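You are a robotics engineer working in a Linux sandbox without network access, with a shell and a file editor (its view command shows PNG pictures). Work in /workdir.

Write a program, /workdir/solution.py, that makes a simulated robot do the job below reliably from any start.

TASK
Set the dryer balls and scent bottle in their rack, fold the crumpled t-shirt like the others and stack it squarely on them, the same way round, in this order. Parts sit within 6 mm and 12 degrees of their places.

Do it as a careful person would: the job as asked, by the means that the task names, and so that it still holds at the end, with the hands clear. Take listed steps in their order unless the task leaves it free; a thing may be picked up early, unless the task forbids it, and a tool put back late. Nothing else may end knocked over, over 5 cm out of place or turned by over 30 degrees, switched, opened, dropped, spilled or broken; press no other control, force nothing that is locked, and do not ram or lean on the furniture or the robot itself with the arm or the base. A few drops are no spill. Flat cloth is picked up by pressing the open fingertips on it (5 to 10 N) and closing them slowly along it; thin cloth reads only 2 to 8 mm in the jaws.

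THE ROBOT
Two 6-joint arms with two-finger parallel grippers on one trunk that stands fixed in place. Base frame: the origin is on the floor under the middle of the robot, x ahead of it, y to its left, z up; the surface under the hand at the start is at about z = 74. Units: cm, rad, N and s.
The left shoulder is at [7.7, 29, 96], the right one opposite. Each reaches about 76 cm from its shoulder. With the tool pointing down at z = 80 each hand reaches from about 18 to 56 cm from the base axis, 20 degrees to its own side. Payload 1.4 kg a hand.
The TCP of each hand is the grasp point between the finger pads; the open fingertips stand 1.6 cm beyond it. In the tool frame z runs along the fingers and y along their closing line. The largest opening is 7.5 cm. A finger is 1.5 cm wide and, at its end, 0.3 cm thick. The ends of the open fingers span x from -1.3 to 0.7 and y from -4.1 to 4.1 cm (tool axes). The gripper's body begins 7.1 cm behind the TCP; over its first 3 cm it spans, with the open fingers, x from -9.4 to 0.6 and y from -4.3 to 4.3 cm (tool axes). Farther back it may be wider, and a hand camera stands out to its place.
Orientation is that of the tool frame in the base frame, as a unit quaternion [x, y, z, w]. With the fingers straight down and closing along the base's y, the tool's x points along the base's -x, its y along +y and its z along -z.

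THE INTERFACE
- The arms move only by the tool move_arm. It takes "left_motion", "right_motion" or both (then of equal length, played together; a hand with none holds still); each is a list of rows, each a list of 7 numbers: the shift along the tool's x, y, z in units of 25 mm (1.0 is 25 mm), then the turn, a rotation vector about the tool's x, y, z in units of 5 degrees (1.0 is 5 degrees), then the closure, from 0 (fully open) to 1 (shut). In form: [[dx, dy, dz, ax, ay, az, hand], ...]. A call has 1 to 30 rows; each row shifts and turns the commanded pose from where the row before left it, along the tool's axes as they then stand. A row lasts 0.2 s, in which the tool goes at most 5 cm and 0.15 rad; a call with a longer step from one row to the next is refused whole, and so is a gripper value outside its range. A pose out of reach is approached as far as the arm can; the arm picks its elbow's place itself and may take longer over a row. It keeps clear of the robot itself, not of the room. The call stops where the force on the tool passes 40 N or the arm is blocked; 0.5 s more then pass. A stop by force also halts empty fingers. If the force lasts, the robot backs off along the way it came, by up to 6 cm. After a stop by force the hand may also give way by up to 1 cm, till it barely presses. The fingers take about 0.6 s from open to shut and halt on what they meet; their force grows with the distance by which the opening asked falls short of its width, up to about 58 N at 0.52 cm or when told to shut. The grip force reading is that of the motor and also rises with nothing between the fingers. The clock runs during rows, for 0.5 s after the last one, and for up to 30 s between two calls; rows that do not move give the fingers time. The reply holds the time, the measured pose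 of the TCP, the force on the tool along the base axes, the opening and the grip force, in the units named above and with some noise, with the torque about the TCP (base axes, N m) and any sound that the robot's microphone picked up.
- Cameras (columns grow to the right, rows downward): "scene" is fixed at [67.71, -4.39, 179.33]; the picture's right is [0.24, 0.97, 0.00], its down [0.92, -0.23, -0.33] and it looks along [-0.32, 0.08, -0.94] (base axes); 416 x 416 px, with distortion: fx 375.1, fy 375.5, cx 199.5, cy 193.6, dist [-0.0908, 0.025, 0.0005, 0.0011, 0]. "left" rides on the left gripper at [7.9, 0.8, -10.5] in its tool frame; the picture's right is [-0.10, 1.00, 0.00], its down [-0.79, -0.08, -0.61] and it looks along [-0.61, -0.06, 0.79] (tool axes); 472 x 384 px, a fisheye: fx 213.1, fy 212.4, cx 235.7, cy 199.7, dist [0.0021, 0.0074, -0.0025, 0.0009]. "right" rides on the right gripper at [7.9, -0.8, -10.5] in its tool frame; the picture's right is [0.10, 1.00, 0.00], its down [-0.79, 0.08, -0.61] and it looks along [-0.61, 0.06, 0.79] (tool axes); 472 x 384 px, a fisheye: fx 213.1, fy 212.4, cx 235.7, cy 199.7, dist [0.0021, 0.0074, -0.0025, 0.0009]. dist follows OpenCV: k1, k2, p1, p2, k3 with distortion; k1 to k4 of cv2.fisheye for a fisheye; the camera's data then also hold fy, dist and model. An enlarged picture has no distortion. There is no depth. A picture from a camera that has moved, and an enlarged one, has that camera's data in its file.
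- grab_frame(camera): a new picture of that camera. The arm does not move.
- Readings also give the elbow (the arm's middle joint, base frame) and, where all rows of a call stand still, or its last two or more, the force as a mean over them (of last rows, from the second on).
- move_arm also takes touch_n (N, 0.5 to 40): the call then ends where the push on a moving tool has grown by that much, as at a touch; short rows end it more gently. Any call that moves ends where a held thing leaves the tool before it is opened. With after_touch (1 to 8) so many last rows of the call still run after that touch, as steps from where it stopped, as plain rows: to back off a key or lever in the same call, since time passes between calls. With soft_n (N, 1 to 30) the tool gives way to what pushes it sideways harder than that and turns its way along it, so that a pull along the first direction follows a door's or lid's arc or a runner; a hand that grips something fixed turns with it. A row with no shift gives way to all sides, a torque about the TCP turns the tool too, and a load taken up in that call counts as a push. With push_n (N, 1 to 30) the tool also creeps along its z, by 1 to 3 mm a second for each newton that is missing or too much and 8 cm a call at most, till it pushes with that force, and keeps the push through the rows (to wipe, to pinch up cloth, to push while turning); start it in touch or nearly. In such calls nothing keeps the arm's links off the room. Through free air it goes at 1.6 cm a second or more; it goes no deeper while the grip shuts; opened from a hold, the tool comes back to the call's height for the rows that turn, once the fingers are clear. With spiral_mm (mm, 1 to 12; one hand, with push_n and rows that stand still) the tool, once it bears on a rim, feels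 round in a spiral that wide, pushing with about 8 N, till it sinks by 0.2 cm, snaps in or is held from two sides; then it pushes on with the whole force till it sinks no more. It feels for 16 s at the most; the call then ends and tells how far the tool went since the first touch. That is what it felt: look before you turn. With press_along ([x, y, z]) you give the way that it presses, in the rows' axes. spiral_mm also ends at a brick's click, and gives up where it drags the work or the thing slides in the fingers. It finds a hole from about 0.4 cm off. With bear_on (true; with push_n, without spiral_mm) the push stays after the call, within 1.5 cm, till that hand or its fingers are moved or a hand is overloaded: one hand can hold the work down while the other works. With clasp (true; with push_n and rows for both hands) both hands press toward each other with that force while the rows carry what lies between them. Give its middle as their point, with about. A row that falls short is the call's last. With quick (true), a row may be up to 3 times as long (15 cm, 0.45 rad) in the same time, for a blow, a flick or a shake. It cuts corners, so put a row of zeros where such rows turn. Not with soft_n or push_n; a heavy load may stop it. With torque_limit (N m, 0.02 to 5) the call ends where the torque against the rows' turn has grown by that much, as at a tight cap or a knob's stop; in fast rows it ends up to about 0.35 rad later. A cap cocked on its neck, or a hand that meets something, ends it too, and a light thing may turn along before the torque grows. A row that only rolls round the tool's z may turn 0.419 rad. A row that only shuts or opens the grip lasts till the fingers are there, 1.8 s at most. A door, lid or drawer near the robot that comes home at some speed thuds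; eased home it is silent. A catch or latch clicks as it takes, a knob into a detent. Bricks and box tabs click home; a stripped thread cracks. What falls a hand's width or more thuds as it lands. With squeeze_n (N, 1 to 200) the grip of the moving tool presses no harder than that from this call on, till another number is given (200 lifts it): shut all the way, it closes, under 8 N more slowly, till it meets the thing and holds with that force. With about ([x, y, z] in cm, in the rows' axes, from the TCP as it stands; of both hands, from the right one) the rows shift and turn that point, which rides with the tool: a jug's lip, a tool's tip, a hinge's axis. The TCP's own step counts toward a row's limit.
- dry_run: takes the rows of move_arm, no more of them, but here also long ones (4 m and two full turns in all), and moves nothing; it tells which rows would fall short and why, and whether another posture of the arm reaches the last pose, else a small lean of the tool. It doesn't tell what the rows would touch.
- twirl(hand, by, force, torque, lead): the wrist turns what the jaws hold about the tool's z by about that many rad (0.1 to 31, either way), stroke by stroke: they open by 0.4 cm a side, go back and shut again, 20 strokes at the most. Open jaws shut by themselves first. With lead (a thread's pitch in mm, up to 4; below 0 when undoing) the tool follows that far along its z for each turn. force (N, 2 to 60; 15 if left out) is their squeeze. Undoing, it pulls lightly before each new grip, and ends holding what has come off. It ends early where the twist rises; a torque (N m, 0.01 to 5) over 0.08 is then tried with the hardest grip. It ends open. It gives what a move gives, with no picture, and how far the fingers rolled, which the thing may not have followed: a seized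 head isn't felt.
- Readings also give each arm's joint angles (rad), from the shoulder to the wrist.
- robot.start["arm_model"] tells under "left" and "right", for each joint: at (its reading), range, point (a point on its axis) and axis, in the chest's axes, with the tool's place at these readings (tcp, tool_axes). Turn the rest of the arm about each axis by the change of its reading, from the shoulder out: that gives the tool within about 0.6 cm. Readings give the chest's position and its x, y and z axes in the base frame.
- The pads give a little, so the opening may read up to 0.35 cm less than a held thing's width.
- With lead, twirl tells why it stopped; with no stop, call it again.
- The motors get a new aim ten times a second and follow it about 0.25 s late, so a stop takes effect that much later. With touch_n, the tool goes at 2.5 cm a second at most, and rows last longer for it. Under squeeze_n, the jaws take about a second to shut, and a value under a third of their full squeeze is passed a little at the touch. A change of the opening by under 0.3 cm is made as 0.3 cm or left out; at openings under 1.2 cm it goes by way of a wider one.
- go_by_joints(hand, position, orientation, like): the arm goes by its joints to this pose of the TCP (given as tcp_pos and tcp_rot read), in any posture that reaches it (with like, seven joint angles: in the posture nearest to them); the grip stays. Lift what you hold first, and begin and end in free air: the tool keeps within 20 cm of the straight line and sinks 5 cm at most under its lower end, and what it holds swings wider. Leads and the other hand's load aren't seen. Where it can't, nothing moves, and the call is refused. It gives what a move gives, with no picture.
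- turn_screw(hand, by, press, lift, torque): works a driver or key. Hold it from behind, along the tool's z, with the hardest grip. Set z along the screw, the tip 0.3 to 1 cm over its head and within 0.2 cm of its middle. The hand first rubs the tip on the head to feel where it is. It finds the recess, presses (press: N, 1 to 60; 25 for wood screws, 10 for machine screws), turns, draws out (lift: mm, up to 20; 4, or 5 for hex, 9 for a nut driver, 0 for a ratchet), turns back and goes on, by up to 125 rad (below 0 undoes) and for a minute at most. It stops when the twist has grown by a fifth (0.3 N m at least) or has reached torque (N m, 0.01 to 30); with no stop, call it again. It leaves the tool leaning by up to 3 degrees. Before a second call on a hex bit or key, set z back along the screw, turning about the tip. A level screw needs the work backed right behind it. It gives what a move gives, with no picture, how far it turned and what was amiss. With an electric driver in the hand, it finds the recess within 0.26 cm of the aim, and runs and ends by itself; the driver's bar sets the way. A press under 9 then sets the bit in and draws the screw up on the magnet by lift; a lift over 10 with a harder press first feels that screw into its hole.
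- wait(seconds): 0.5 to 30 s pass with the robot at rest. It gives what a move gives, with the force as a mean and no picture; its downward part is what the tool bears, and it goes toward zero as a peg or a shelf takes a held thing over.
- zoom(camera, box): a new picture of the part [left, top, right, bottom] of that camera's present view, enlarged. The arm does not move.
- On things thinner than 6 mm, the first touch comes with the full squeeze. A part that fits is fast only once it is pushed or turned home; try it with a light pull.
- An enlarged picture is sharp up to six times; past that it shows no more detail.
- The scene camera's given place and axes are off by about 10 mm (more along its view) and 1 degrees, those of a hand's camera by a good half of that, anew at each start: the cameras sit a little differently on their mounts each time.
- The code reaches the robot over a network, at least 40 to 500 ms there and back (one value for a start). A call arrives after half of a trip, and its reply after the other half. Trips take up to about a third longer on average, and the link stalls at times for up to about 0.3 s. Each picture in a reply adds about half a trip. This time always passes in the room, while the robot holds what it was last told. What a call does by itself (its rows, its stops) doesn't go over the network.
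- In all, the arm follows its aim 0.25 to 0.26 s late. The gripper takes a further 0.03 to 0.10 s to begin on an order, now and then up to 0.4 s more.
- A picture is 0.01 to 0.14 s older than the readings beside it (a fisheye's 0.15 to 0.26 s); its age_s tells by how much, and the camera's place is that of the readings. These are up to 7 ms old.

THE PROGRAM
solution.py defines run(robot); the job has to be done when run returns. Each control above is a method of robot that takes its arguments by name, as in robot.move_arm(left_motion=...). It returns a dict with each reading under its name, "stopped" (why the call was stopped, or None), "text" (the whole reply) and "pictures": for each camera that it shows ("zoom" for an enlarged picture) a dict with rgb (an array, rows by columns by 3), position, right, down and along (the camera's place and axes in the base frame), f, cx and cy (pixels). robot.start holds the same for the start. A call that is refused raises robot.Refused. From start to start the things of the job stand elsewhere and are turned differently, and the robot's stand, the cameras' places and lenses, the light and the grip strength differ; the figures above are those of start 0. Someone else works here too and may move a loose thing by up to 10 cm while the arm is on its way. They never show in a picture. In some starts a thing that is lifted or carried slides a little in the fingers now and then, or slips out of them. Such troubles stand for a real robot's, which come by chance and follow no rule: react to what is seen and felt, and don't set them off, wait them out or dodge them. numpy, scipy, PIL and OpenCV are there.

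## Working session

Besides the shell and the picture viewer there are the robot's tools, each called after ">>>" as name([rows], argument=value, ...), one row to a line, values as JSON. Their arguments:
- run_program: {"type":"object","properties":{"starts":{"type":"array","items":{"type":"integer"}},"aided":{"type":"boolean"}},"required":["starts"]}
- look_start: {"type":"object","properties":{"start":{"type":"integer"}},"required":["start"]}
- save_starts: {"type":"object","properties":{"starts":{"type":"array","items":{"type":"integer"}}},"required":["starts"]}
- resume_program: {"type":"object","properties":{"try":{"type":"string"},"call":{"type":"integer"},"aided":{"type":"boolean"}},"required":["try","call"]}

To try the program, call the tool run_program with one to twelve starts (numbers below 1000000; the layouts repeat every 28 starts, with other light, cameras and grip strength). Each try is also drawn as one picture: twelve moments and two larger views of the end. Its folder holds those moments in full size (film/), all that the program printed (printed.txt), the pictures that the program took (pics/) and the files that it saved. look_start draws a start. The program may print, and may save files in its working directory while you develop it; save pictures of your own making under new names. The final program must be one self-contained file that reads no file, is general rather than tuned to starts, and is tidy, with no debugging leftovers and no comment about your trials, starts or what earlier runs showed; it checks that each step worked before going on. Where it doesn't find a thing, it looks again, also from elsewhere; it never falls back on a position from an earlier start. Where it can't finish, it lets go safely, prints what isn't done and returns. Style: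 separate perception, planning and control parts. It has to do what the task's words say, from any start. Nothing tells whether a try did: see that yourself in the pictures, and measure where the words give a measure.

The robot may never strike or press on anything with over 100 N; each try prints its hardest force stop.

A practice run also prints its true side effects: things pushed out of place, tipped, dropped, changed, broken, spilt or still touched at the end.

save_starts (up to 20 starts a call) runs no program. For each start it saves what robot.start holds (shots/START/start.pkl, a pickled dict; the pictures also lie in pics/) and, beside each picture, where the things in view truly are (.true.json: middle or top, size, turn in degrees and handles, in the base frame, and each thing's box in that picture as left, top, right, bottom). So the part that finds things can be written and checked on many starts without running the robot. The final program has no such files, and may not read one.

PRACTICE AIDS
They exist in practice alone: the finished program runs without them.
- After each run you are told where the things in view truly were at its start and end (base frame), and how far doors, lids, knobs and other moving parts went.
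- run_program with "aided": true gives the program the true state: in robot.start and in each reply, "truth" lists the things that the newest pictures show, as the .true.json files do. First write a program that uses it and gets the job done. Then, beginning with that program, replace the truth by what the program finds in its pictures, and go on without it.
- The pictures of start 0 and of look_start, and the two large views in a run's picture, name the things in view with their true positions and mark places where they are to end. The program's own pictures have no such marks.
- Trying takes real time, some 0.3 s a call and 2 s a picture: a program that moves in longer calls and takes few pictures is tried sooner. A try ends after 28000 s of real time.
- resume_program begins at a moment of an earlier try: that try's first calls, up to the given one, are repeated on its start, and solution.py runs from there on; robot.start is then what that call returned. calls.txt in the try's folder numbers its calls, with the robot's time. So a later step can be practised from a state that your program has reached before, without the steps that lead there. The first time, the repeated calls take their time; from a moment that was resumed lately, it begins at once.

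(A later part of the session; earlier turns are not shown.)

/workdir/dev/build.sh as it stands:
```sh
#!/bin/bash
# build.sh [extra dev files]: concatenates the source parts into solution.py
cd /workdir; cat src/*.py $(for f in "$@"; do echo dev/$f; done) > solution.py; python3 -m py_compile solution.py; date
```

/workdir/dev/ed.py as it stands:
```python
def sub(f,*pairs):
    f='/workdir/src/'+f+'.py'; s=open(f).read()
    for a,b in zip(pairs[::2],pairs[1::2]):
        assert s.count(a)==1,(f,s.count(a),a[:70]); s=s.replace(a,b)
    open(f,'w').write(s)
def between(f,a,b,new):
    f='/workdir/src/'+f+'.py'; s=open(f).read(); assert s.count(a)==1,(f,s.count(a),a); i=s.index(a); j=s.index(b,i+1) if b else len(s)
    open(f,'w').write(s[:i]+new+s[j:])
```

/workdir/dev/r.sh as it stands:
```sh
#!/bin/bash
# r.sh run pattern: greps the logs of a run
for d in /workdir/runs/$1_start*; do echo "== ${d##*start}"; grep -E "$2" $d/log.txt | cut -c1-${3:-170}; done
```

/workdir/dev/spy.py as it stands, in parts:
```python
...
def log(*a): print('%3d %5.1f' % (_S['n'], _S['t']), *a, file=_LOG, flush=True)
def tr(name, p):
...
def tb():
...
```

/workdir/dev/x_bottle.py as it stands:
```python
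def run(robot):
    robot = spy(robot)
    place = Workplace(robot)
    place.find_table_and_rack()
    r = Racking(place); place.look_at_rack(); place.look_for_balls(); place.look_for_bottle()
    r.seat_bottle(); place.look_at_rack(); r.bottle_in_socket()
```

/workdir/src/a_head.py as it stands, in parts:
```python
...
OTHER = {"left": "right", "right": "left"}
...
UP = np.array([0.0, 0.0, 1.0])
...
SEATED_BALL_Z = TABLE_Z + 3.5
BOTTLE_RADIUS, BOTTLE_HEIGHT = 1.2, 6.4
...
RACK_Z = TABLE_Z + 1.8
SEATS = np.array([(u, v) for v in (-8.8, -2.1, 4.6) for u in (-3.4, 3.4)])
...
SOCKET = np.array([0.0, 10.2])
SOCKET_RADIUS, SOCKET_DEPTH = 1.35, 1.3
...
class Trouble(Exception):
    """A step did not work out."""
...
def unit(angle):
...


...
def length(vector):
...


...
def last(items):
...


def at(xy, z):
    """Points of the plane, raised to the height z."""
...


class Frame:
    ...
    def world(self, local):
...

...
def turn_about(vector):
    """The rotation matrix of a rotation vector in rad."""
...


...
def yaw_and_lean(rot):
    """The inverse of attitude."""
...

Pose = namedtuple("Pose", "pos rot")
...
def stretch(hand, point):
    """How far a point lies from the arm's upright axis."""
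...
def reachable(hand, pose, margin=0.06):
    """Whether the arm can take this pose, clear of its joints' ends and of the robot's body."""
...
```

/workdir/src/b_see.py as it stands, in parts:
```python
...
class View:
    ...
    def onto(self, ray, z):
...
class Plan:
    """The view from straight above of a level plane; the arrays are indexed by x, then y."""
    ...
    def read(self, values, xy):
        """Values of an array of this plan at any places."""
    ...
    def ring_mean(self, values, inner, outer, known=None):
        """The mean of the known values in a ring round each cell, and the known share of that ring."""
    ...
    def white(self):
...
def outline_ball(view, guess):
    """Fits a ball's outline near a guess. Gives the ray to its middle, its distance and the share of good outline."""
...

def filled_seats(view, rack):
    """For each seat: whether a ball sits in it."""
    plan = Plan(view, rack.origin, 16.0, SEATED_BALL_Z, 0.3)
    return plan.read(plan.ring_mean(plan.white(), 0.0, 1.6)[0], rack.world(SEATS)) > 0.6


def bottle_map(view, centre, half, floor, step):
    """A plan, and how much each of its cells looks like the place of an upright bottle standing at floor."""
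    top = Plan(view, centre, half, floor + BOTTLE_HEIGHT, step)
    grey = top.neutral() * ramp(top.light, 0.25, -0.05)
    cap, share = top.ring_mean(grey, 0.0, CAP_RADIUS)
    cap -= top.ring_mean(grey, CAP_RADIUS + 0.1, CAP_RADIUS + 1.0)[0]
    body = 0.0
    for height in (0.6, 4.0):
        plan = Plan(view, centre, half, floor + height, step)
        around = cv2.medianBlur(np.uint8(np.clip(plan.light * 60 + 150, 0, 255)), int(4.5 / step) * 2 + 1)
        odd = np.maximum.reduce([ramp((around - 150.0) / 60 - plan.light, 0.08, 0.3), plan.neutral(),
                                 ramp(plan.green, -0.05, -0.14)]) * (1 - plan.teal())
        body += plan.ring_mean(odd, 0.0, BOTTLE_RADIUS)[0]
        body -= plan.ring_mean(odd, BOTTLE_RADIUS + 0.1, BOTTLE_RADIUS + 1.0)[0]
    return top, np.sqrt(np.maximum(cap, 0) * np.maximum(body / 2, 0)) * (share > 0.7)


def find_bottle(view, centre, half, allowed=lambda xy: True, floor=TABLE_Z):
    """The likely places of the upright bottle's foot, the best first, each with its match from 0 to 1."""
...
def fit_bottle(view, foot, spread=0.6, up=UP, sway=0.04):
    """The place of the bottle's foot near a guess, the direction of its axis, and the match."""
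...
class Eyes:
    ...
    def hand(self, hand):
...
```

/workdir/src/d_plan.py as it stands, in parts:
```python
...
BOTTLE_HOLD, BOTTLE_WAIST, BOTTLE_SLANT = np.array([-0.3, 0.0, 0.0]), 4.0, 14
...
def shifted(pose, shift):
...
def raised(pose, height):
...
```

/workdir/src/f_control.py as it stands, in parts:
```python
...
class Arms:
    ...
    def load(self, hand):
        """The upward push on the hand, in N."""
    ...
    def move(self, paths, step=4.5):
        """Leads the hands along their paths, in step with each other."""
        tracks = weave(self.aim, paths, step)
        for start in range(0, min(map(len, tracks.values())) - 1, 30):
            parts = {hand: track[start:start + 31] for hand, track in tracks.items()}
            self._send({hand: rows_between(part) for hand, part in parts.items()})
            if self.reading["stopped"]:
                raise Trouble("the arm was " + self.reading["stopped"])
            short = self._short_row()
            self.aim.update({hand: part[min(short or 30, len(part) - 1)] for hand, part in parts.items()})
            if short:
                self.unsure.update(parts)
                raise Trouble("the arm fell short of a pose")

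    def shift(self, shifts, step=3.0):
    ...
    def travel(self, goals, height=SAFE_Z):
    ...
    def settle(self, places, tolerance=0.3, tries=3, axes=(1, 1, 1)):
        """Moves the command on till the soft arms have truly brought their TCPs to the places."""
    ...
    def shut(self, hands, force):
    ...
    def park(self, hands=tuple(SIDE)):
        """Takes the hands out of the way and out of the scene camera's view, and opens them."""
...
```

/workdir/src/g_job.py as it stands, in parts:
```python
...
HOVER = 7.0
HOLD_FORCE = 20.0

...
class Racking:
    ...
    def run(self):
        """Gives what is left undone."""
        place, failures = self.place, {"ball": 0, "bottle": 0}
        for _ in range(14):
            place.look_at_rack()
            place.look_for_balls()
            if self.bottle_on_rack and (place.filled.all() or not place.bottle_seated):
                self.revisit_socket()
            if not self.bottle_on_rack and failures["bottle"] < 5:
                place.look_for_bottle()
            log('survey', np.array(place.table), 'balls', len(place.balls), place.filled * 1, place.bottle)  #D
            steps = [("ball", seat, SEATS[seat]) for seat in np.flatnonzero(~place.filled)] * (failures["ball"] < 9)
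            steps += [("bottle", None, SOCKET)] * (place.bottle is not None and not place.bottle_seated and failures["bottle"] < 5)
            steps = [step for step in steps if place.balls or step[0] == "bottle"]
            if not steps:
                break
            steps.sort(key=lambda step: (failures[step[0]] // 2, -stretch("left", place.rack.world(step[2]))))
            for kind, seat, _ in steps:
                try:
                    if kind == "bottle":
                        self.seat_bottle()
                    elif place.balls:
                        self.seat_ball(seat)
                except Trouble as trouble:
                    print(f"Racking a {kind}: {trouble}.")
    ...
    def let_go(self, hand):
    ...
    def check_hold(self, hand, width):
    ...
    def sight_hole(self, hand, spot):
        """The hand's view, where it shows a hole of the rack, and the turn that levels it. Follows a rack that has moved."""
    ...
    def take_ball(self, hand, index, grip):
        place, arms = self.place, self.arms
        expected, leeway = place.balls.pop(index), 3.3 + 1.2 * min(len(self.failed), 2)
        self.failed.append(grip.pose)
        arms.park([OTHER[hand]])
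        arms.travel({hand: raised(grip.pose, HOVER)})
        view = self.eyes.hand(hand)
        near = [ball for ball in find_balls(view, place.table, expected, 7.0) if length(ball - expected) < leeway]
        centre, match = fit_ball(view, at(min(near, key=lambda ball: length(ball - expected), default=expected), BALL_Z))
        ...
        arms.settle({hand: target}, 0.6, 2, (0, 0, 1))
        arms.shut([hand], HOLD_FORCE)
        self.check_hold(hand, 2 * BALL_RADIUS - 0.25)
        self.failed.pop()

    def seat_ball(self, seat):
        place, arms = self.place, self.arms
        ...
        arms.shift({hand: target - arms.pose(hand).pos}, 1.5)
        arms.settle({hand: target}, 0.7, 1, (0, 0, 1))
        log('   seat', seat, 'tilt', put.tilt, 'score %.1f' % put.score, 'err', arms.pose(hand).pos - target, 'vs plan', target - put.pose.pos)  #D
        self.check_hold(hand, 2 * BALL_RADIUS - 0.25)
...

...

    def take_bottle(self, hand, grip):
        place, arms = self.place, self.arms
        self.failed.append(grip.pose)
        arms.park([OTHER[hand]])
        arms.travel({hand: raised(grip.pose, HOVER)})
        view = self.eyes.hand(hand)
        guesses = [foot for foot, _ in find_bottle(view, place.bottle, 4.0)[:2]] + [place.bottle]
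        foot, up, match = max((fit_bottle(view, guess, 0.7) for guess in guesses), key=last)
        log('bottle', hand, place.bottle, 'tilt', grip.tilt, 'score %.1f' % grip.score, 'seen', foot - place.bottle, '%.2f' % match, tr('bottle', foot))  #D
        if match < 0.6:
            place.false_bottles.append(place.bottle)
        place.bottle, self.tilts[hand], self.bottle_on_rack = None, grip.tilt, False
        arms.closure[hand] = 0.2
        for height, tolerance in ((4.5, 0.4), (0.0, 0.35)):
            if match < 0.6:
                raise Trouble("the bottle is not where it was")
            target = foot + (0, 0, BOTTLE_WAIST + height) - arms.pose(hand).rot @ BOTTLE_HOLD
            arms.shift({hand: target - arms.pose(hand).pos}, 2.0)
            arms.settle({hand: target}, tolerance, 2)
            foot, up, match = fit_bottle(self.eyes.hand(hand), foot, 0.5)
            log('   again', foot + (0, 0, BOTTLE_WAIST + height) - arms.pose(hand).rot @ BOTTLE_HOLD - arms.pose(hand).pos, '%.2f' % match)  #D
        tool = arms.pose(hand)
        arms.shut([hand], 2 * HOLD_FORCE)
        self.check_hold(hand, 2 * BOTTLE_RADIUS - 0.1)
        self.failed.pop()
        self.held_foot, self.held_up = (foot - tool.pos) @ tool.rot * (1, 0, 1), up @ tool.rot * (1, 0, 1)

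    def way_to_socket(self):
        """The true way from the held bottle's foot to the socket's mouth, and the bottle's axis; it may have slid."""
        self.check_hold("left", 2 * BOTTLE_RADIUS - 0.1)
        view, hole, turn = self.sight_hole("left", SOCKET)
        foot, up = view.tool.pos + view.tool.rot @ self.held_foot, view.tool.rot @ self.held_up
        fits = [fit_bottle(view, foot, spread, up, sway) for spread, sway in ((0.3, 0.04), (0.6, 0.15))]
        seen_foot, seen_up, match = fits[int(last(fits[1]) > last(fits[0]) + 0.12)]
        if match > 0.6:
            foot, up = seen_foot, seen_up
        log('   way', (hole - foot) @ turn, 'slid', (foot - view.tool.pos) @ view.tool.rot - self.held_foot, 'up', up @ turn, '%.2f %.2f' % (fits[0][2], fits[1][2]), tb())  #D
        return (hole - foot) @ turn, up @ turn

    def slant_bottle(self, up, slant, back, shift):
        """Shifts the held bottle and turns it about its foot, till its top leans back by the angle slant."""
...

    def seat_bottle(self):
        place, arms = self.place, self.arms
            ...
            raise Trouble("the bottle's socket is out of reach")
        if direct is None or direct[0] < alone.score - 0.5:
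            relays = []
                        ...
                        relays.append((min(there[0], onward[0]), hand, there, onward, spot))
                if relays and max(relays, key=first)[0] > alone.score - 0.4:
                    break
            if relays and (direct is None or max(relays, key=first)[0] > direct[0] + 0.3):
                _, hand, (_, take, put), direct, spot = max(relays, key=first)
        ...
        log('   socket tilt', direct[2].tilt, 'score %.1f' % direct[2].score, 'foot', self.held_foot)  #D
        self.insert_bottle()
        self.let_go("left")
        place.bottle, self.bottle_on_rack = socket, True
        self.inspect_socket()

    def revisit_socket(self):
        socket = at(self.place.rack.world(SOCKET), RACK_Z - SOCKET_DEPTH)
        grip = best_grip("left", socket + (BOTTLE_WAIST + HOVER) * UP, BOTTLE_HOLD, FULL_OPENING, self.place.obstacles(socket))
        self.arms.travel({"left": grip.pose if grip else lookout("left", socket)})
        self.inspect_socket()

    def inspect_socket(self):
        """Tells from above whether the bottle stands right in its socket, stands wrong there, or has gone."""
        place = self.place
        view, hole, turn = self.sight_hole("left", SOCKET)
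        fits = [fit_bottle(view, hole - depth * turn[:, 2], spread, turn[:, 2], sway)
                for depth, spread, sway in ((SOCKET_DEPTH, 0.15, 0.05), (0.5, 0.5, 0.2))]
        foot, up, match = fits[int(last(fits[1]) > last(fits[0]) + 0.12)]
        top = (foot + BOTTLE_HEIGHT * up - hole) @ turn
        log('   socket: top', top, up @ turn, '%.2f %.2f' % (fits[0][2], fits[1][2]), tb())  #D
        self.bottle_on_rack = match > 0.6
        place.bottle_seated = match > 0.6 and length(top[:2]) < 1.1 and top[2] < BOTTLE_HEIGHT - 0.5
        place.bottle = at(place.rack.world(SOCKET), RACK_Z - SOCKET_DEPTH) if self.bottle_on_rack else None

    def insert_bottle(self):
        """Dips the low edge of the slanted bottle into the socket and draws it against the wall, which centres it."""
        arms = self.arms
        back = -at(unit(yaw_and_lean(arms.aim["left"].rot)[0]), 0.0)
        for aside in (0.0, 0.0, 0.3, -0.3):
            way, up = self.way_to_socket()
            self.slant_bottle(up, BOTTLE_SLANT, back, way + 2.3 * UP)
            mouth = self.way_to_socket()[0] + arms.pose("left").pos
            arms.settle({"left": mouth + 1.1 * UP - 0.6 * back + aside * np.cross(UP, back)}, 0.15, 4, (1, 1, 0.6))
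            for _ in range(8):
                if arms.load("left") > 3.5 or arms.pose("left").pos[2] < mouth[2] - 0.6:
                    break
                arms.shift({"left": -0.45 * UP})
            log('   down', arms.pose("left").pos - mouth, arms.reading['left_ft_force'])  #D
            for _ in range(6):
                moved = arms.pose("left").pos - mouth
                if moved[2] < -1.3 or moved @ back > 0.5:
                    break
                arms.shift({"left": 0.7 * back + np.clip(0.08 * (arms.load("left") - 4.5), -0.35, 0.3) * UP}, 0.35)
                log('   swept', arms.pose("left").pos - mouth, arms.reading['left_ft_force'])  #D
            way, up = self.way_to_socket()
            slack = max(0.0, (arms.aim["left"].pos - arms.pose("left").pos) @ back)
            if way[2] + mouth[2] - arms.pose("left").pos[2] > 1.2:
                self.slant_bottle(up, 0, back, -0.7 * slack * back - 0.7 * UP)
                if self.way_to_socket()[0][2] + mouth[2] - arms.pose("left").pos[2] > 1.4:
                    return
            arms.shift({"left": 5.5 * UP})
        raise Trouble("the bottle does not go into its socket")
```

View /workdir/view/a.png

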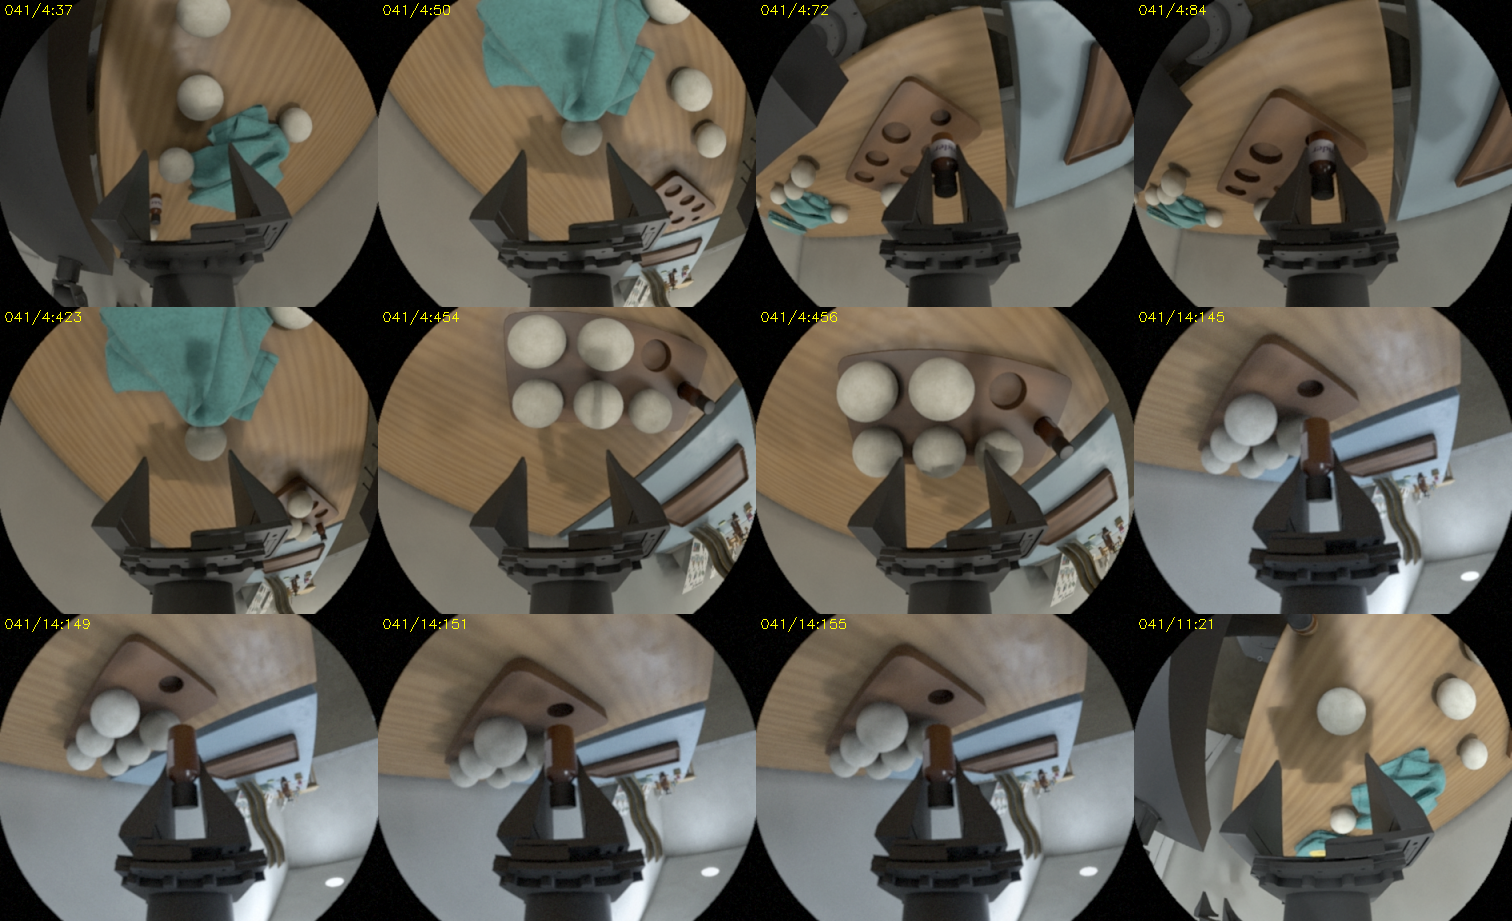

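```bash
cd /workdir/dev && cat > e1.py <<'E'
from ed import *
sub('f_control','''            if self.reading["stopped"]:
                raise Trouble("the arm was " + self.reading["stopped"])
''','''            stop = self.reading["stopped"]
            if stop and "blocked" in stop and all(length(self.aim[hand].pos - paths[hand][-1].pos) < 1.5 for hand in paths):
                return
            if stop:
                raise Trouble("the arm was " + stop.split(";")[0])
''')
between('b_see','def filled_seats','def bottle_map','''def filled_seats(view, rack):
    """For each seat: whether a ball sits in it."""
    plan = Plan(view, rack.origin, 16.0, SEATED_BALL_Z, 0.3)
    seats = at(rack.world(SEATS), SEATED_BALL_Z)
    filled = plan.read(plan.ring_mean(plan.white(), 0.0, 1.6)[0], seats[:, :2]) > 0.6
    for index in np.flatnonzero(filled):
        ray, _, good = outline_ball(view, seats[index])
        filled[index] = good < 0.4 or length(view.onto(ray, SEATED_BALL_Z) - seats[index]) < 1.2
    return filled


''')
sub('g_job','''            if self.bottle_on_rack and (place.filled.all() or not place.bottle_seated):
                self.revisit_socket()
            if not self.bottle_on_rack and failures["bottle"] < 5:
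''','''            if not self.bottle_on_rack and failures["bottle"] < 5:
''',
'''steps.sort(key=lambda step: (failures[step[0]] // 2, -stretch("left", place.rack.world(step[2]))))''',
'''steps.sort(key=lambda step: (failures[step[0]] // 2, step[0] == "ball", -stretch("left", place.rack.world(step[2]))))''',
'''        arms.settle({hand: target}, 0.7, 1, (0, 0, 1))
        log('   seat\'''','''        if arms.load(hand) < 3.0:
            arms.settle({hand: target + 0.4 * UP}, 0.6, 1, (0, 0, 1))
        log('   seat\'''',
'direct[0] < alone.score - 0.5:','direct[0] < alone.score - 0.1:','max(relays, key=first)[0] > alone.score - 0.4','max(relays, key=first)[0] > alone.score - 0.1',
'> direct[0] + 0.3):','> direct[0] + 0.2):',
'''        place, arms = self.place, self.arms
        socket, obstacles = at(place.rack.world(SOCKET), RACK_Z - SOCKET_DEPTH), place.obstacles(place.bottle)
''','''        """Takes the bottle to its socket, by way of a better spot on the table if the hand would have to lean much."""
        place, arms = self.place, self.arms
        socket, obstacles = at(place.rack.world(SOCKET), RACK_Z - SOCKET_DEPTH), place.obstacles(place.bottle)
''',
'''        self.insert_bottle()
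        self.let_go("left")
        place.bottle, self.bottle_on_rack = socket, True
        self.inspect_socket()
''','''        self.insert_bottle()
        for _ in range(3):
            self.let_go("left")
            foot, up = self.inspect_socket()
            if place.bottle_seated or not self.bottle_on_rack:
                break
            self.grasp_bottle("left", foot, up, (0.0,))
            self.right_bottle(self.way_to_socket()[1])
        else:
            self.insert_bottle()
            self.let_go("left")
            self.inspect_socket()
        if not place.bottle_seated:
            raise Trouble("the bottle does not stand in its socket")
''')
between('g_job','    def revisit_socket','    def insert_bottle','''    def inspect_socket(self):
        """Tells from above whether the bottle stands right in its socket, wrong, or not there. Gives its foot and axis."""
        place = self.place
        view, hole, turn = self.sight_hole("left", SOCKET)
        fits = [fit_bottle(view, hole - depth * turn[:, 2], spread, turn[:, 2], sway)
                for depth, spread, sway in ((SOCKET_DEPTH, 0.15, 0.05), (0.8, 0.4, 0.2))]
        foot, up, match = fits[int(last(fits[1]) > last(fits[0]) + 0.12)]
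        top = (foot + BOTTLE_HEIGHT * up - hole) @ turn
        log('   socket: top', top, up @ turn, '%.2f %.2f' % (fits[0][2], fits[1][2]), tb())  #D
        self.bottle_on_rack = match > 0.55
        place.bottle_seated = self.bottle_on_rack and length(top[:2]) < 1.1 and top[2] < BOTTLE_HEIGHT - 0.5
        place.bottle = at(place.rack.world(SOCKET), RACK_Z - SOCKET_DEPTH) if self.bottle_on_rack else None
        return foot, up

''')
between('g_job','    def take_bottle','    def seat_bottle','''    def take_bottle(self, hand, grip):
        place, arms = self.place, self.arms
        self.failed.append(grip.pose)
        arms.park([OTHER[hand]])
        arms.travel({hand: raised(grip.pose, HOVER)})
        view = self.eyes.hand(hand)
        guesses = [foot for foot, _ in find_bottle(view, place.bottle, 4.0)[:2]] + [place.bottle]
        foot, up, match = max((fit_bottle(view, guess, 0.7) for guess in guesses), key=last)
        log('bottle', hand, place.bottle, 'tilt', grip.tilt, 'score %.1f' % grip.score, 'seen', foot - place.bottle, '%.2f' % match, tr('bottle', foot))  #D
        if match < 0.65:
            place.false_bottles.append(place.bottle)
            self.bottle_on_rack = False
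            raise Trouble("the bottle is not where it was")
        self.tilts[hand] = grip.tilt
        self.grasp_bottle(hand, foot, up, (4.5, 0.0))
        self.failed.pop()

    def grasp_bottle(self, hand, foot, up, heights):
        """Comes down on the bottle by these heights over the grip, looking at it from each, and shuts."""
        arms = self.arms
        self.place.bottle, self.bottle_on_rack, arms.closure[hand] = None, False, 0.2
        for height in heights:
            target = foot + BOTTLE_WAIST * up + height * UP - arms.pose(hand).rot @ BOTTLE_HOLD
            arms.shift({hand: target - arms.pose(hand).pos}, 2.0)
            arms.settle({hand: target}, 0.35, 2)
            foot, up, match = fit_bottle(self.eyes.hand(hand), foot, 0.5, up)
            if match < .8: log('   again', foot + (0, 0, BOTTLE_WAIST + height) - arms.pose(hand).rot @ BOTTLE_HOLD - arms.pose(hand).pos, '%.2f' % match)  #D
            if match < 0.6:
                raise Trouble("the bottle has gone")
        tool = arms.pose(hand)
        arms.shut([hand], BOTTLE_FORCE)
        self.check_hold(hand, 2 * BOTTLE_RADIUS - 0.1)
        self.held_foot, self.held_up = (foot - tool.pos) @ tool.rot * (1, 0, 1), up @ tool.rot * (1, 0, 1)
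        self.held_up /= length(self.held_up)

    def way_to_socket(self, in_air=False):
        """The true way from the held bottle's foot to the socket's mouth, and the bottle's axis; it may have slid."""
        self.check_hold("left", 2 * BOTTLE_RADIUS - 0.1)
        view, hole, turn = self.sight_hole("left", SOCKET)
        tool = view.tool
        foot, up = tool.pos + tool.rot @ self.held_foot, tool.rot @ self.held_up
        fits = [fit_bottle(view, foot, spread, up, sway) for spread, sway in ((0.3, 0.04), (0.6, 0.15))]
        slid = last(fits[1]) > last(fits[0]) + 0.1
        if last(fits[int(slid)]) > 0.6:
            foot, up, _ = fits[int(slid)]
        log('   way', (hole - foot) @ turn, 'slid', (foot - view.tool.pos) @ view.tool.rot - self.held_foot, 'up', up @ turn, '%.2f %.2f' % (fits[0][2], fits[1][2]), tb())  #D
        if in_air and slid:
            self.held_foot, self.held_up = (foot - tool.pos) @ tool.rot, up @ tool.rot
        return (hole - foot) @ turn, up @ turn

    def camera_side(self):
        return -at(unit(yaw_and_lean(self.arms.aim["left"].rot)[0]), 0.0)

    def slanted(self, up, slant):
        """The hand's pose that turns the held bottle about its foot, till it leans to the camera by the angle slant."""
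        aim, back = self.arms.aim["left"], self.camera_side()
        turn = turn_about(np.cross(UP, back) * np.clip(math.radians(slant) - math.asin(up @ back), -0.4, 0.4))
        foot = aim.pos + aim.rot @ self.held_foot
        return Pose(foot + turn @ (aim.pos - foot), turn @ aim.rot)

    def right_bottle(self, up):
        """Sets the bottle upright in its socket, pressing it down."""
        arms, back = self.arms, self.camera_side()
        slack = (arms.aim["left"].pos - arms.pose("left").pos) @ back
        pose = shifted(self.slanted(up, 0), -0.6 * slack * back - 0.8 * UP * (arms.load("left") < 8.0))
        nearer = (shifted(pose, way * back) for way in (0.0, 0.7, 1.4, 2.0))
        arms.move({"left": [next((other for other in nearer if reachable("left", other, 0.03)), pose)]}, 1.0)

''')
between('g_job','    def insert_bottle',None,'''    def insert_bottle(self):
        """Dips the low edge of the slanted bottle into the socket and draws it down the wall, which centres it."""
        arms, back = self.arms, self.camera_side()
        for aside in (0.0, 0.0, 0.3, -0.3):
            arms.shift({"left": max(0.0, RACK_Z + BOTTLE_WAIST + 4.0 - arms.aim["left"].pos[2]) * UP})
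            way, up = self.way_to_socket(in_air=True)
            arms.move({"left": [shifted(self.slanted(up, BOTTLE_SLANT), way + 2.6 * UP - 0.8 * back)]}, 1.5)
            mouth = self.way_to_socket(in_air=True)[0] + arms.pose("left").pos
            arms.settle({"left": mouth + 1.1 * UP - 0.5 * back + aside * np.cross(UP, back)}, 0.15, 4, (1, 1, 0.6))
            arms.shift({"left": (mouth[2] - 0.9 - arms.pose("left").pos[2]) * UP}, 0.5)
            touch = arms.pose("left").pos[2]
            log('   down', arms.pose("left").pos - mouth, arms.reading['left_ft_force'])  #D
            for _ in range(6):
                moved = arms.pose("left").pos - mouth
                if touch - arms.pose("left").pos[2] > 0.65 or moved[2] < -1.5 or moved @ back > 0.7:
                    break
                arms.shift({"left": 0.7 * back - 0.45 * UP * (arms.load("left") < 7.0)}, 0.35)
            log('   swept', _, arms.pose("left").pos - mouth, arms.reading['left_ft_force'])  #D
            way, up = self.way_to_socket()
            height = arms.pose("left").pos[2]
            if np.average((way[2], mouth[2] - height, touch - height + 0.3), weights=(1, 1, 2)) > 0.65:
                self.right_bottle(up)
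                return
        arms.shift({"left": 5.0 * UP})
        raise Trouble("the bottle does not go into its socket")


''')
sub('g_job','HOLD_FORCE = 20.0','BALL_FORCE, BOTTLE_FORCE = 20.0, 50.0','arms.shut([hand], HOLD_FORCE)','arms.shut([hand], BALL_FORCE)',
'''        self.failed.pop()

    def seat_ball''','''        self.failed.pop()

    def seat_ball''')
E
python3 e1.py && sed -i 's/; place.look_at_rack(); r.bottle_in_socket()//' x_bottle.py && ./build.sh spy.py x_bottle.py
```

```text
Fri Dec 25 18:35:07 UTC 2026
```

>>> run_program(starts=[11,4,14,10,25,21], aided=true)

```text
start 11: the program ran to its end; ended at 81 s after 62 calls; force stops 0; side effects: none; picture: runs/043_start11/film.png
truly, at the start (base frame, cm): wooden ball rack middle [61.0, 17.3, 74.9], turned -113.0 degrees; wool dryer ball middle [32.1, 14.3, 76.6], turned -162.0 degrees; wool dryer ball middle [39.8, 11.0, 76.6], turned -94.0 degrees; wool dryer ball middle [29.9, -7.4, 76.6], turned 8.0 degrees; wool dryer ball middle [41.3, 2.7, 76.6], turned 70.0 degrees; wool dryer ball middle [53.4, -0.5, 76.6], turned -77.0 degrees; wool dryer ball middle [42.6, -26.8, 76.6], turned 177.0 degrees; scent bottle middle [22.0, -0.6, 77.2], turned -113.0 degrees; teal t-shirt middle [50.7, -17.5, 76.2], its own corners (two of the hem, then the upper outer ends) [[45.7, -20.0, 74.3], [51.1, -17.0, 74.2], [54.1, -23.7, 74.1], [46.1, -6.1, 74.2]], the middle of its top edge [55.2, -13.9, 74.2], 22% lying open; folded teal t-shirt middle [52.4, -45.1, 77.1], turned -88.0 degrees; folded teal t-shirt middle [52.2, -44.8, 75.0], turned -91.0 degrees
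truly, at the end (base frame, cm): wooden ball rack middle [62.4, 16.9, 74.9], turned -113.0 degrees; wool dryer ball middle [32.1, 14.3, 76.6], turned -162.0 degrees; wool dryer ball middle [39.8, 11.0, 76.6], turned -94.0 degrees; wool dryer ball middle [29.9, -7.4, 76.6], turned 8.0 degrees; wool dryer ball middle [41.3, 2.7, 76.6], turned 70.0 degrees; wool dryer ball middle [53.4, -0.5, 76.6], turned -77.0 degrees; wool dryer ball middle [42.6, -26.8, 76.6], turned 177.0 degrees; scent bottle middle [71.4, 13.2, 77.8], turned -56.0 degrees; teal t-shirt middle [50.7, -17.5, 76.2], its own corners (two of the hem, then the upper outer ends) [[45.7, -20.0, 74.3], [51.1, -17.0, 74.2], [54.1, -23.7, 74.1], [46.1, -6.1, 74.2]], the middle of its top edge [55.2, -13.9, 74.2], 22% lying open; folded teal t-shirt middle [52.4, -45.1, 77.1], turned -88.0 degrees; folded teal t-shirt middle [52.2, -44.8, 75.0], turned -91.0 degrees

start 4: the program ran to its end; ended at 57 s after 49 calls; force stops 0; side effects: none; picture: runs/043_start4/film.png
truly, at the start (base frame, cm): wooden ball rack middle [31.6, 39.9, 74.9], turned 31.0 degrees; wool dryer ball middle [28.4, 10.7, 76.6], turned -80.0 degrees; wool dryer ball middle [25.9, 20.0, 76.6], turned 52.0 degrees; wool dryer ball middle [44.1, 11.3, 76.6], turned -127.0 degrees; wool dryer ball middle [49.4, 26.0, 76.6], turned -148.0 degrees; wool dryer ball middle [26.2, -24.3, 76.6], turned 19.0 degrees; wool dryer ball middle [28.2, -0.2, 76.6], turned -133.0 degrees; scent bottle middle [26.8, -11.7, 77.2], turned 144.0 degrees; teal t-shirt middle [40.2, -0.9, 76.2], its own corners (two of the hem, then the upper outer ends) [[34.8, -1.9, 74.3], [40.8, -0.4, 74.2], [41.8, -7.7, 74.1], [38.9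, 11.4, 74.2]], the middle of its top edge [45.5, 1.4, 74.2], 21% lying open
truly, at the end (base frame, cm): wooden ball rack middle [31.6, 39.9, 74.9], turned 31.0 degrees; wool dryer ball middle [28.4, 10.7, 76.6], turned -80.0 degrees; wool dryer ball middle [25.9, 20.0, 76.6], turned 52.0 degrees; wool dryer ball middle [44.1, 11.3, 76.6], turned -127.0 degrees; wool dryer ball middle [49.4, 26.0, 76.6], turned -148.0 degrees; wool dryer ball middle [26.2, -24.3, 76.6], turned 19.0 degrees; wool dryer ball middle [28.2, -0.2, 76.6], turned -133.0 degrees; scent bottle middle [26.4, 48.5, 77.7], turned -148.0 degrees; teal t-shirt middle [40.2, -0.9, 76.2], its own corners (two of the hem, then the upper outer ends) [[34.8, -1.9, 74.3], [40.8, -0.4, 74.2], [41.8, -7.7, 74.1], [38.9, 11.4, 74.2]], the middle of its top edge [45.5, 1.4, 74.2], 21% lying open; wooden tray middle [35.0, 83.0, 75.1], turned -90.0 degrees; folded teal t-shirt middle [49.2, -39.5, 77.1], turned -74.0 degrees; folded teal t-shirt middle [49.1, -38.7, 75.0], turned -76.0 degrees

start 14: the program ran to its end; ended at 86 s after 61 calls; force stops 0; side effects: none; picture: runs/043_start14/film.png
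truly, at the start (base frame, cm): wooden ball rack middle [55.9, 34.9, 74.9], turned 93.0 degrees; wool dryer ball middle [47.6, 3.8, 76.6], turned -4.0 degrees; wool dryer ball middle [67.3, 3.4, 76.6], turned -174.0 degrees; wool dryer ball middle [53.1, 21.6, 76.6], turned 3.0 degrees; wool dryer ball middle [41.5, 19.9, 76.6], turned 33.0 degrees; wool dryer ball middle [43.2, -5.8, 76.6], turned 35.0 degrees; wool dryer ball middle [35.1, -21.6, 76.6], turned -111.0 degrees; scent bottle middle [42.5, -15.3, 77.2], turned 22.0 degrees; teal t-shirt middle [57.2, -14.0, 76.2], its own corners (two of the hem, then the upper outer ends) [[52.1, -16.4, 74.3], [57.6, -13.4, 74.2], [60.4, -20.2, 74.1], [52.8, -2.5, 74.1]], the middle of its top edge [61.7, -10.5, 74.2], 22% lying open
truly, at the end (base frame, cm): wooden ball rack middle [55.9, 34.9, 74.9], turned 93.0 degrees; wool dryer ball middle [47.6, 3.8, 76.6], turned -4.0 degrees; wool dryer ball middle [67.3, 3.4, 76.6], turned -174.0 degrees; wool dryer ball middle [53.1, 21.6, 76.6], turned 3.0 degrees; wool dryer ball middle [41.5, 19.9, 76.6], turned 33.0 degrees; wool dryer ball middle [43.2, -5.8, 76.6], turned 35.0 degrees; wool dryer ball middle [35.1, -21.6, 76.6], turned -111.0 degrees; scent bottle middle [46.0, 34.4, 77.7], turned 105.0 degrees; teal t-shirt middle [57.2, -14.0, 76.2], its own corners (two of the hem, then the upper outer ends) [[52.1, -16.4, 74.3], [57.6, -13.4, 74.2], [60.4, -20.2, 74.1], [52.8, -2.5, 74.1]], the middle of its top edge [61.7, -10.5, 74.2], 22% lying open; wooden tray middle [50.0, 73.0, 75.1], turned -90.0 degrees

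start 10: the program ran to its end; ended at 89 s after 73 calls; force stops 0; side effects: none; picture: runs/043_start10/film.png
truly, at the start (base frame, cm): wooden ball rack middle [58.4, 26.0, 74.9], turned -123.0 degrees; wool dryer ball middle [38.9, 26.8, 76.6], turned 129.0 degrees; wool dryer ball middle [47.7, 6.2, 76.6], turned -158.0 degrees; wool dryer ball middle [58.7, 4.8, 76.6], turned 151.0 degrees; wool dryer ball middle [32.0, 4.4, 76.6], turned -41.0 degrees; wool dryer ball middle [32.6, -3.8, 76.6], turned -2.0 degrees; wool dryer ball middle [32.5, -12.6, 76.6], turned 67.0 degrees; scent bottle middle [35.3, -26.3, 77.2], turned -19.0 degrees; teal t-shirt middle [52.2, -14.0, 76.2], its own corners (two of the hem, then the upper outer ends) [[47.1, -16.4, 74.3], [52.6, -13.4, 74.2], [55.4, -20.2, 74.1], [47.8, -2.5, 74.1]], the middle of its top edge [56.7, -10.5, 74.2], 22% lying open
truly, at the end (base frame, cm): wooden ball rack middle [57.5, 26.3, 74.9], turned -124.0 degrees; wool dryer ball middle [38.9, 26.8, 76.6], turned 129.0 degrees; wool dryer ball middle [47.7, 6.2, 76.6], turned -158.0 degrees; wool dryer ball middle [58.7, 4.8, 76.6], turned 151.0 degrees; wool dryer ball middle [32.0, 4.4, 76.6], turned -41.0 degrees; wool dryer ball middle [32.6, -3.8, 76.6], turned -2.0 degrees; wool dryer ball middle [32.5, -12.6, 76.6], turned 67.0 degrees; scent bottle middle [65.9, 20.7, 77.7], turned 55.0 degrees; teal t-shirt middle [52.2, -14.0, 76.2], its own corners (two of the hem, then the upper outer ends) [[47.1, -16.4, 74.3], [52.6, -13.4, 74.2], [55.4, -20.2, 74.1], [47.8, -2.5, 74.1]], the middle of its top edge [56.7, -10.5, 74.2], 22% lying open; folded teal t-shirt middle [49.8, -51.6, 77.1], turned -71.0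 degrees; folded teal t-shirt middle [49.6, -51.0, 75.0], turned -74.0 degrees

start 25: the program ran to its end; ended at 91 s after 64 calls; force stops 0; side effects: none; picture: runs/043_start25/film.png
truly, at the start (base frame, cm): wooden ball rack middle [56.5, 33.0, 74.9], turned -18.0 degrees; wool dryer ball middle [41.7, 7.0, 76.6], turned -128.0 degrees; wool dryer ball middle [33.1, 26.9, 76.6], turned 19.0 degrees; wool dryer ball middle [64.4, 13.0, 76.6], turned -66.0 degrees; wool dryer ball middle [53.0, 11.9, 76.6], turned 133.0 degrees; wool dryer ball middle [32.3, 6.1, 76.6], turned 148.0 degrees; wool dryer ball middle [41.6, -28.5, 76.6], turned -164.0 degrees; scent bottle middle [24.5, -19.8, 77.2], turned 104.0 degrees; teal t-shirt middle [50.3, -10.6, 76.2], its own corners (two of the hem, then the upper outer ends) [[44.9, -12.0, 74.3], [50.8, -10.1, 74.2], [52.5, -17.2, 74.1], [47.9, 1.5, 74.2]], the middle of its top edge [55.4, -7.9, 74.2], 22% lying open
truly, at the end (base frame, cm): wooden ball rack middle [56.2, 32.8, 74.9], turned -17.0 degrees; wool dryer ball middle [41.7, 7.0, 76.6], turned -128.0 degrees; wool dryer ball middle [33.1, 26.9, 76.6], turned 19.0 degrees; wool dryer ball middle [64.4, 13.0, 76.6], turned -66.0 degrees; wool dryer ball middle [53.0, 11.9, 76.6], turned 133.0 degrees; wool dryer ball middle [32.3, 6.1, 76.6], turned 148.0 degrees; wool dryer ball middle [41.6, -28.5, 76.6], turned -164.0 degrees; scent bottle middle [59.2, 42.4, 77.7], turned -159.0 degrees; teal t-shirt middle [50.3, -10.6, 76.2], its own corners (two of the hem, then the upper outer ends) [[44.9, -12.0, 74.3], [50.8, -10.1, 74.2], [52.5, -17.2, 74.1], [47.9, 1.5, 74.2]], the middle of its top edge [55.4, -7.9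, 74.2], 22% lying open; folded teal t-shirt middle [45.2, -48.6, 77.1], turned -92.0 degrees; folded teal t-shirt middle [45.0, -48.5, 75.0], turned -95.0 degrees; wooden tray middle [40.0, 78.0, 75.1], turned -90.0 degrees

start 21: the program ran to its end; ended at 75 s after 57 calls; force stops 0; side effects: none; picture: runs/043_start21/film.png
truly, at the start (base frame, cm): wooden ball rack middle [49.3, 43.3, 74.9], turned -80.0 degrees; wool dryer ball middle [54.5, 17.4, 76.6], turned -55.0 degrees; wool dryer ball middle [54.2, 27.1, 76.6], turned -122.0 degrees; wool dryer ball middle [38.1, 9.4, 76.6], turned 31.0 degrees; wool dryer ball middle [36.9, 0.9, 76.6], turned -23.0 degrees; wool dryer ball middle [38.7, 20.3, 76.6], turned 178.0 degrees; wool dryer ball middle [38.0, -7.9, 76.6], turned -162.0 degrees; scent bottle middle [42.4, -18.1, 77.2], turned -166.0 degrees; teal t-shirt middle [60.1, -7.1, 76.2], its own corners (two of the hem, then the upper outer ends) [[55.1, -9.6, 74.3], [60.5, -6.6, 74.2], [63.5, -13.2, 74.1], [55.4, 4.2, 74.2]], the middle of its top edge [64.6, -3.5, 74.2], 22% lying open
truly, at the end (base frame, cm): wooden ball rack middle [49.1, 43.2, 74.9], turned -80.0 degrees; wool dryer ball middle [54.5, 17.4, 76.6], turned -55.0 degrees; wool dryer ball middle [54.2, 27.1, 76.6], turned -122.0 degrees; wool dryer ball middle [38.1, 9.4, 76.6], turned 31.0 degrees; wool dryer ball middle [36.9, 0.9, 76.6], turned -23.0 degrees; wool dryer ball middle [38.7, 20.3, 76.6], turned 178.0 degrees; wool dryer ball middle [38.0, -7.9, 76.6], turned -162.0 degrees; scent bottle middle [59.1, 44.9, 77.7], turned -93.0 degrees; teal t-shirt middle [60.1, -7.1, 76.2], its own corners (two of the hem, then the upper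 outer ends) [[55.1, -9.6, 74.3], [60.5, -6.6, 74.2], [63.5, -13.2, 74.1], [55.4, 4.2, 74.2]], the middle of its top edge [64.6, -3.5, 74.2], 22% lying open; wooden tray middle [50.0, 83.0, 75.1], turned -90.0 degrees
```

```bash
cd /workdir/dev && ./r.sh 043 "PRINT|socket|!!|rack match|down|swept" 130
```

```text
== 10
 41  56.3    socket tilt 38 score 0.8 foot [ 1.6 -0.   3.5]
 43  57.1    way [-0.7  0.5 -4.5] slid [-0.2  0.1  0.1] up [-0.2  0.   1. ] 0.95 0.96 TRUE middle-socket [-0.7 -0.2  4.5] tilt 13
 45  59.0    way [ 0.4 -0.1 -0.5] slid [-0.   0.1 -0. ] up [-0.2  0.   1. ] 0.93 0.92 TRUE middle-socket [-1.4  0.3  0.5] tilt 13
 50  65.2    down [ 1.3 -0.1 -0.2] [-3.5, 0.5, 3.5]
 56  72.2    swept 5 [ 0.5 -0.2 -0.3] [6.0, -0.5, 4.2]
 57  72.2    way [-1.7  0.1 -0. ] slid [-0.1  0.1  0. ] up [-0.4  0.1  0.9] 0.93 0.95 TRUE middle-socket [-0.2  0.2 -0.2] tilt 24
 59  74.4    way [ 2.6 -0.5 -1.7] slid [-0.2  0.1  0. ] up [-0.2  0.   1. ] 0.94 0.97 TRUE middle-socket [-3.7  0.7  1.6] tilt 13
 61  76.6    way [-1.5  0.1 -4.7] slid [-0.2  0.1  0. ] up [-0.3  0.   1. ] 0.95 0.95 TRUE middle-socket [0.  0.1 4.6] tilt 16
 66  82.1    down [ 0.7 -0.1  0.1] [1.7, -0.2, 2.3]
 67  83.3    swept 1 [ 0.6 -0.1 -0.9] [10.1, -1.3, -1.1]
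 68  83.3    way [-1.6  0.5  0.5] slid [-1.3  0.1  0.5] up [-0.4  0.1  0.9] 0.95 0.98 TRUE middle-socket [-0.9  0.2 -1.1] tilt 18
 73  88.8    socket: top [ 0.  -0.1  5.2] [-0.1  0.   1. ] 0.92 0.97 TRUE middle-socket [-0.1  0.1 -1.3] tilt 0
== 11
 43  59.4    socket tilt 50 score 0.4 foot [ 1.6 -0.   3.5]
 45  60.3    way [-1.9  1.3 -6.8] slid [ 0.6 -0.1  0.4] up [-0.3  0.1  1. ] 0.96 0.96 TRUE middle-socket [ 0.2 -0.6  6.8] tilt 14
 47  62.6    way [-0.8 -0.1 -3.6] slid [-0.1 -0.1 -0. ] up [-0.2  0.1  1. ] 0.96 0.97 TRUE middle-socket [-0.3  0.5  3.5] tilt 13
 52  68.9    down [ 0.7 -0.2 -0.1] [-5.7, 1.8, 0.9]
 56  74.1    swept 4 [-0.2 -0.  -1.1] [7.8, -2.4, -1.0]
 57  74.1    way [-2.   0.8 -0.4] slid [-2.2 -0.5  1.3] up [-0.6  0.2  0.7] 0.66 0.95 TRUE middle-socket [-0.9  0.3 -0.9] tilt 17
 62  80.4    socket: top [0.1 0.1 5.3] [-0.  0.  1.] 0.69 0.79 TRUE middle-socket [-0.4  0.3 -1.2] tilt 7
== 14
 46  68.1    socket tilt 14 score 1.3 foot [-0.4  0.   4. ]
 48  69.1    way [-1.5 -0.5 -5.2] slid [-0.1 -0.1 -0.1] up [-0.2 -0.   1. ] 0.98 0.98 TRUE middle-socket [0.4 0.4 5.5] tilt 14
 50  71.5    way [-0.6 -0.3 -2.3] slid [ 0.  -0.2 -0.1] up [-0.2 -0.1  1. ] 0.97 0.97 TRUE middle-socket [-0.6  0.2  2.7] tilt 15
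 53  76.1    down [ 0.7  0.1 -0.8] [0.6, -0.2, 2.3]
 55  78.8    swept 2 [ 0.7 -0.1 -1.7] [3.9, 1.4, 3.0]
 56  78.8    way [-1.5 -0.   1.4] slid [-0.6 -0.1 -0.2] up [-0.3 -0.   0.9] 0.96 0.99 TRUE middle-socket [-0.5 -0.1 -1.1] tilt 17
 61  85.5    socket: top [0.  0.4 5.1] [-0.   0.1  1. ] 0.84 0.85 TRUE middle-socket [ 0.3  0.  -1.3] tilt 0
== 21
 41  56.5    socket tilt 22 score 1.2 foot [0.3 0.  4.1]
 43  57.4    way [-1.3 -0.7 -5.4] slid [-0.1 -0.2 -0.1] up [-0.2 -0.1  1. ] 0.96 0.98 TRUE middle-socket [0.3 0.2 5.3] tilt 14
 45  59.4    way [-0.2 -0.3 -1.1] slid [-0.3 -0.   0. ] up [-0.2 -0.1  1. ] 0.98 0.98 TRUE middle-socket [-0.8 -0.2  1. ] tilt 13
 47  63.2    down [1.1 0.2 0.3] [0.1, -0.5, 1.3]
 51  68.2    swept 4 [-0.   0.  -1.2] [6.3, 2.9, 0.4]
 52  68.2    way [-1.1 -0.3 -0.2] slid [-1.1 -0.2  0.1] up [-0.5 -0.1  0.9] 0.96 0.97 TRUE middle-socket [-0.8 -0.4 -1.1] tilt 18
 57  74.1    socket: top [-0.   0.   5.5] [-0.2 -0.   1. ] 0.89 0.95 TRUE middle-socket [-0.  -0.1 -1.3] tilt 0
== 25
 44  67.9    socket tilt 22 score 1.2 foot [0.4 0.  3.8]
 46  68.8    way [-0.6 -0.6 -5.6] slid [ 0.2 -0.  -0. ] up [-0.2 -0.1  1. ] 0.97 0.98 TRUE middle-socket [-0.6  0.3  5.4] tilt 14
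 48  71.2    way [-0.5 -0.4 -2.8] slid [ 0.  -0.1 -0.2] up [-0.2 -0.1  1. ] 0.97 0.97 TRUE middle-socket [-0.6  0.2  2.5] tilt 13
 53  77.7    down [0.6 0.  0. ] [0.1, -0.2, 3.0]
 58  84.2    swept 5 [-0.5 -0.2 -1.1] [4.8, 2.2, 6.4]
 59  84.2    way [-0.9 -0.4  0.7] slid [-1.  -0.1  0.1] up [-0.4 -0.1  0.9] 0.94 0.97 TRUE middle-socket [-0.9 -0.3 -1.1] tilt 18
 64  90.4    socket: top [0.1 0.  5.5] [-0.1 -0.   1. ] 0.97 0.98 TRUE middle-socket [ 0.  -0.2 -1.3] tilt 0
== 4
 30  36.5    socket tilt 18 score 0.8 foot [-0.2 -0.   4.1]
 32  37.4    way [ 0.6  0.  -4.8] slid [ 0.1 -0.  -0. ] up [-0.2 -0.   1. ] 0.96 0.98 TRUE middle-socket [-1.3 -0.1  4.6] tilt 10
 34  39.4    way [-1.  -0.1 -2.5] slid [ 0.2 -0.1  0. ] up [-0.2 -0.   1. ] 0.98 0.97 TRUE middle-socket [0.2 0.1 2.7] tilt 10
 37  43.6    down [ 0.6  0.  -0.8] [0.4, -1.5, 1.0]
 43  50.7    swept 5 [ 0.3  0.4 -1.2] [4.1, -6.2, 12.4]
 44  50.7    way [-1.7  0.6  0.8] slid [-0.6 -0.2  0.1] up [-0.4  0.1  0.9] 0.90 0.90 TRUE middle-socket [-0.4  0.2 -1.2] tilt 15
 49  56.5    socket: top [ 0.1 -0.2  5.2] [-0.1  0.   1. ] 0.94 0.95 TRUE middle-socket [ 0.1 -0.1 -1.3] tilt 0
```

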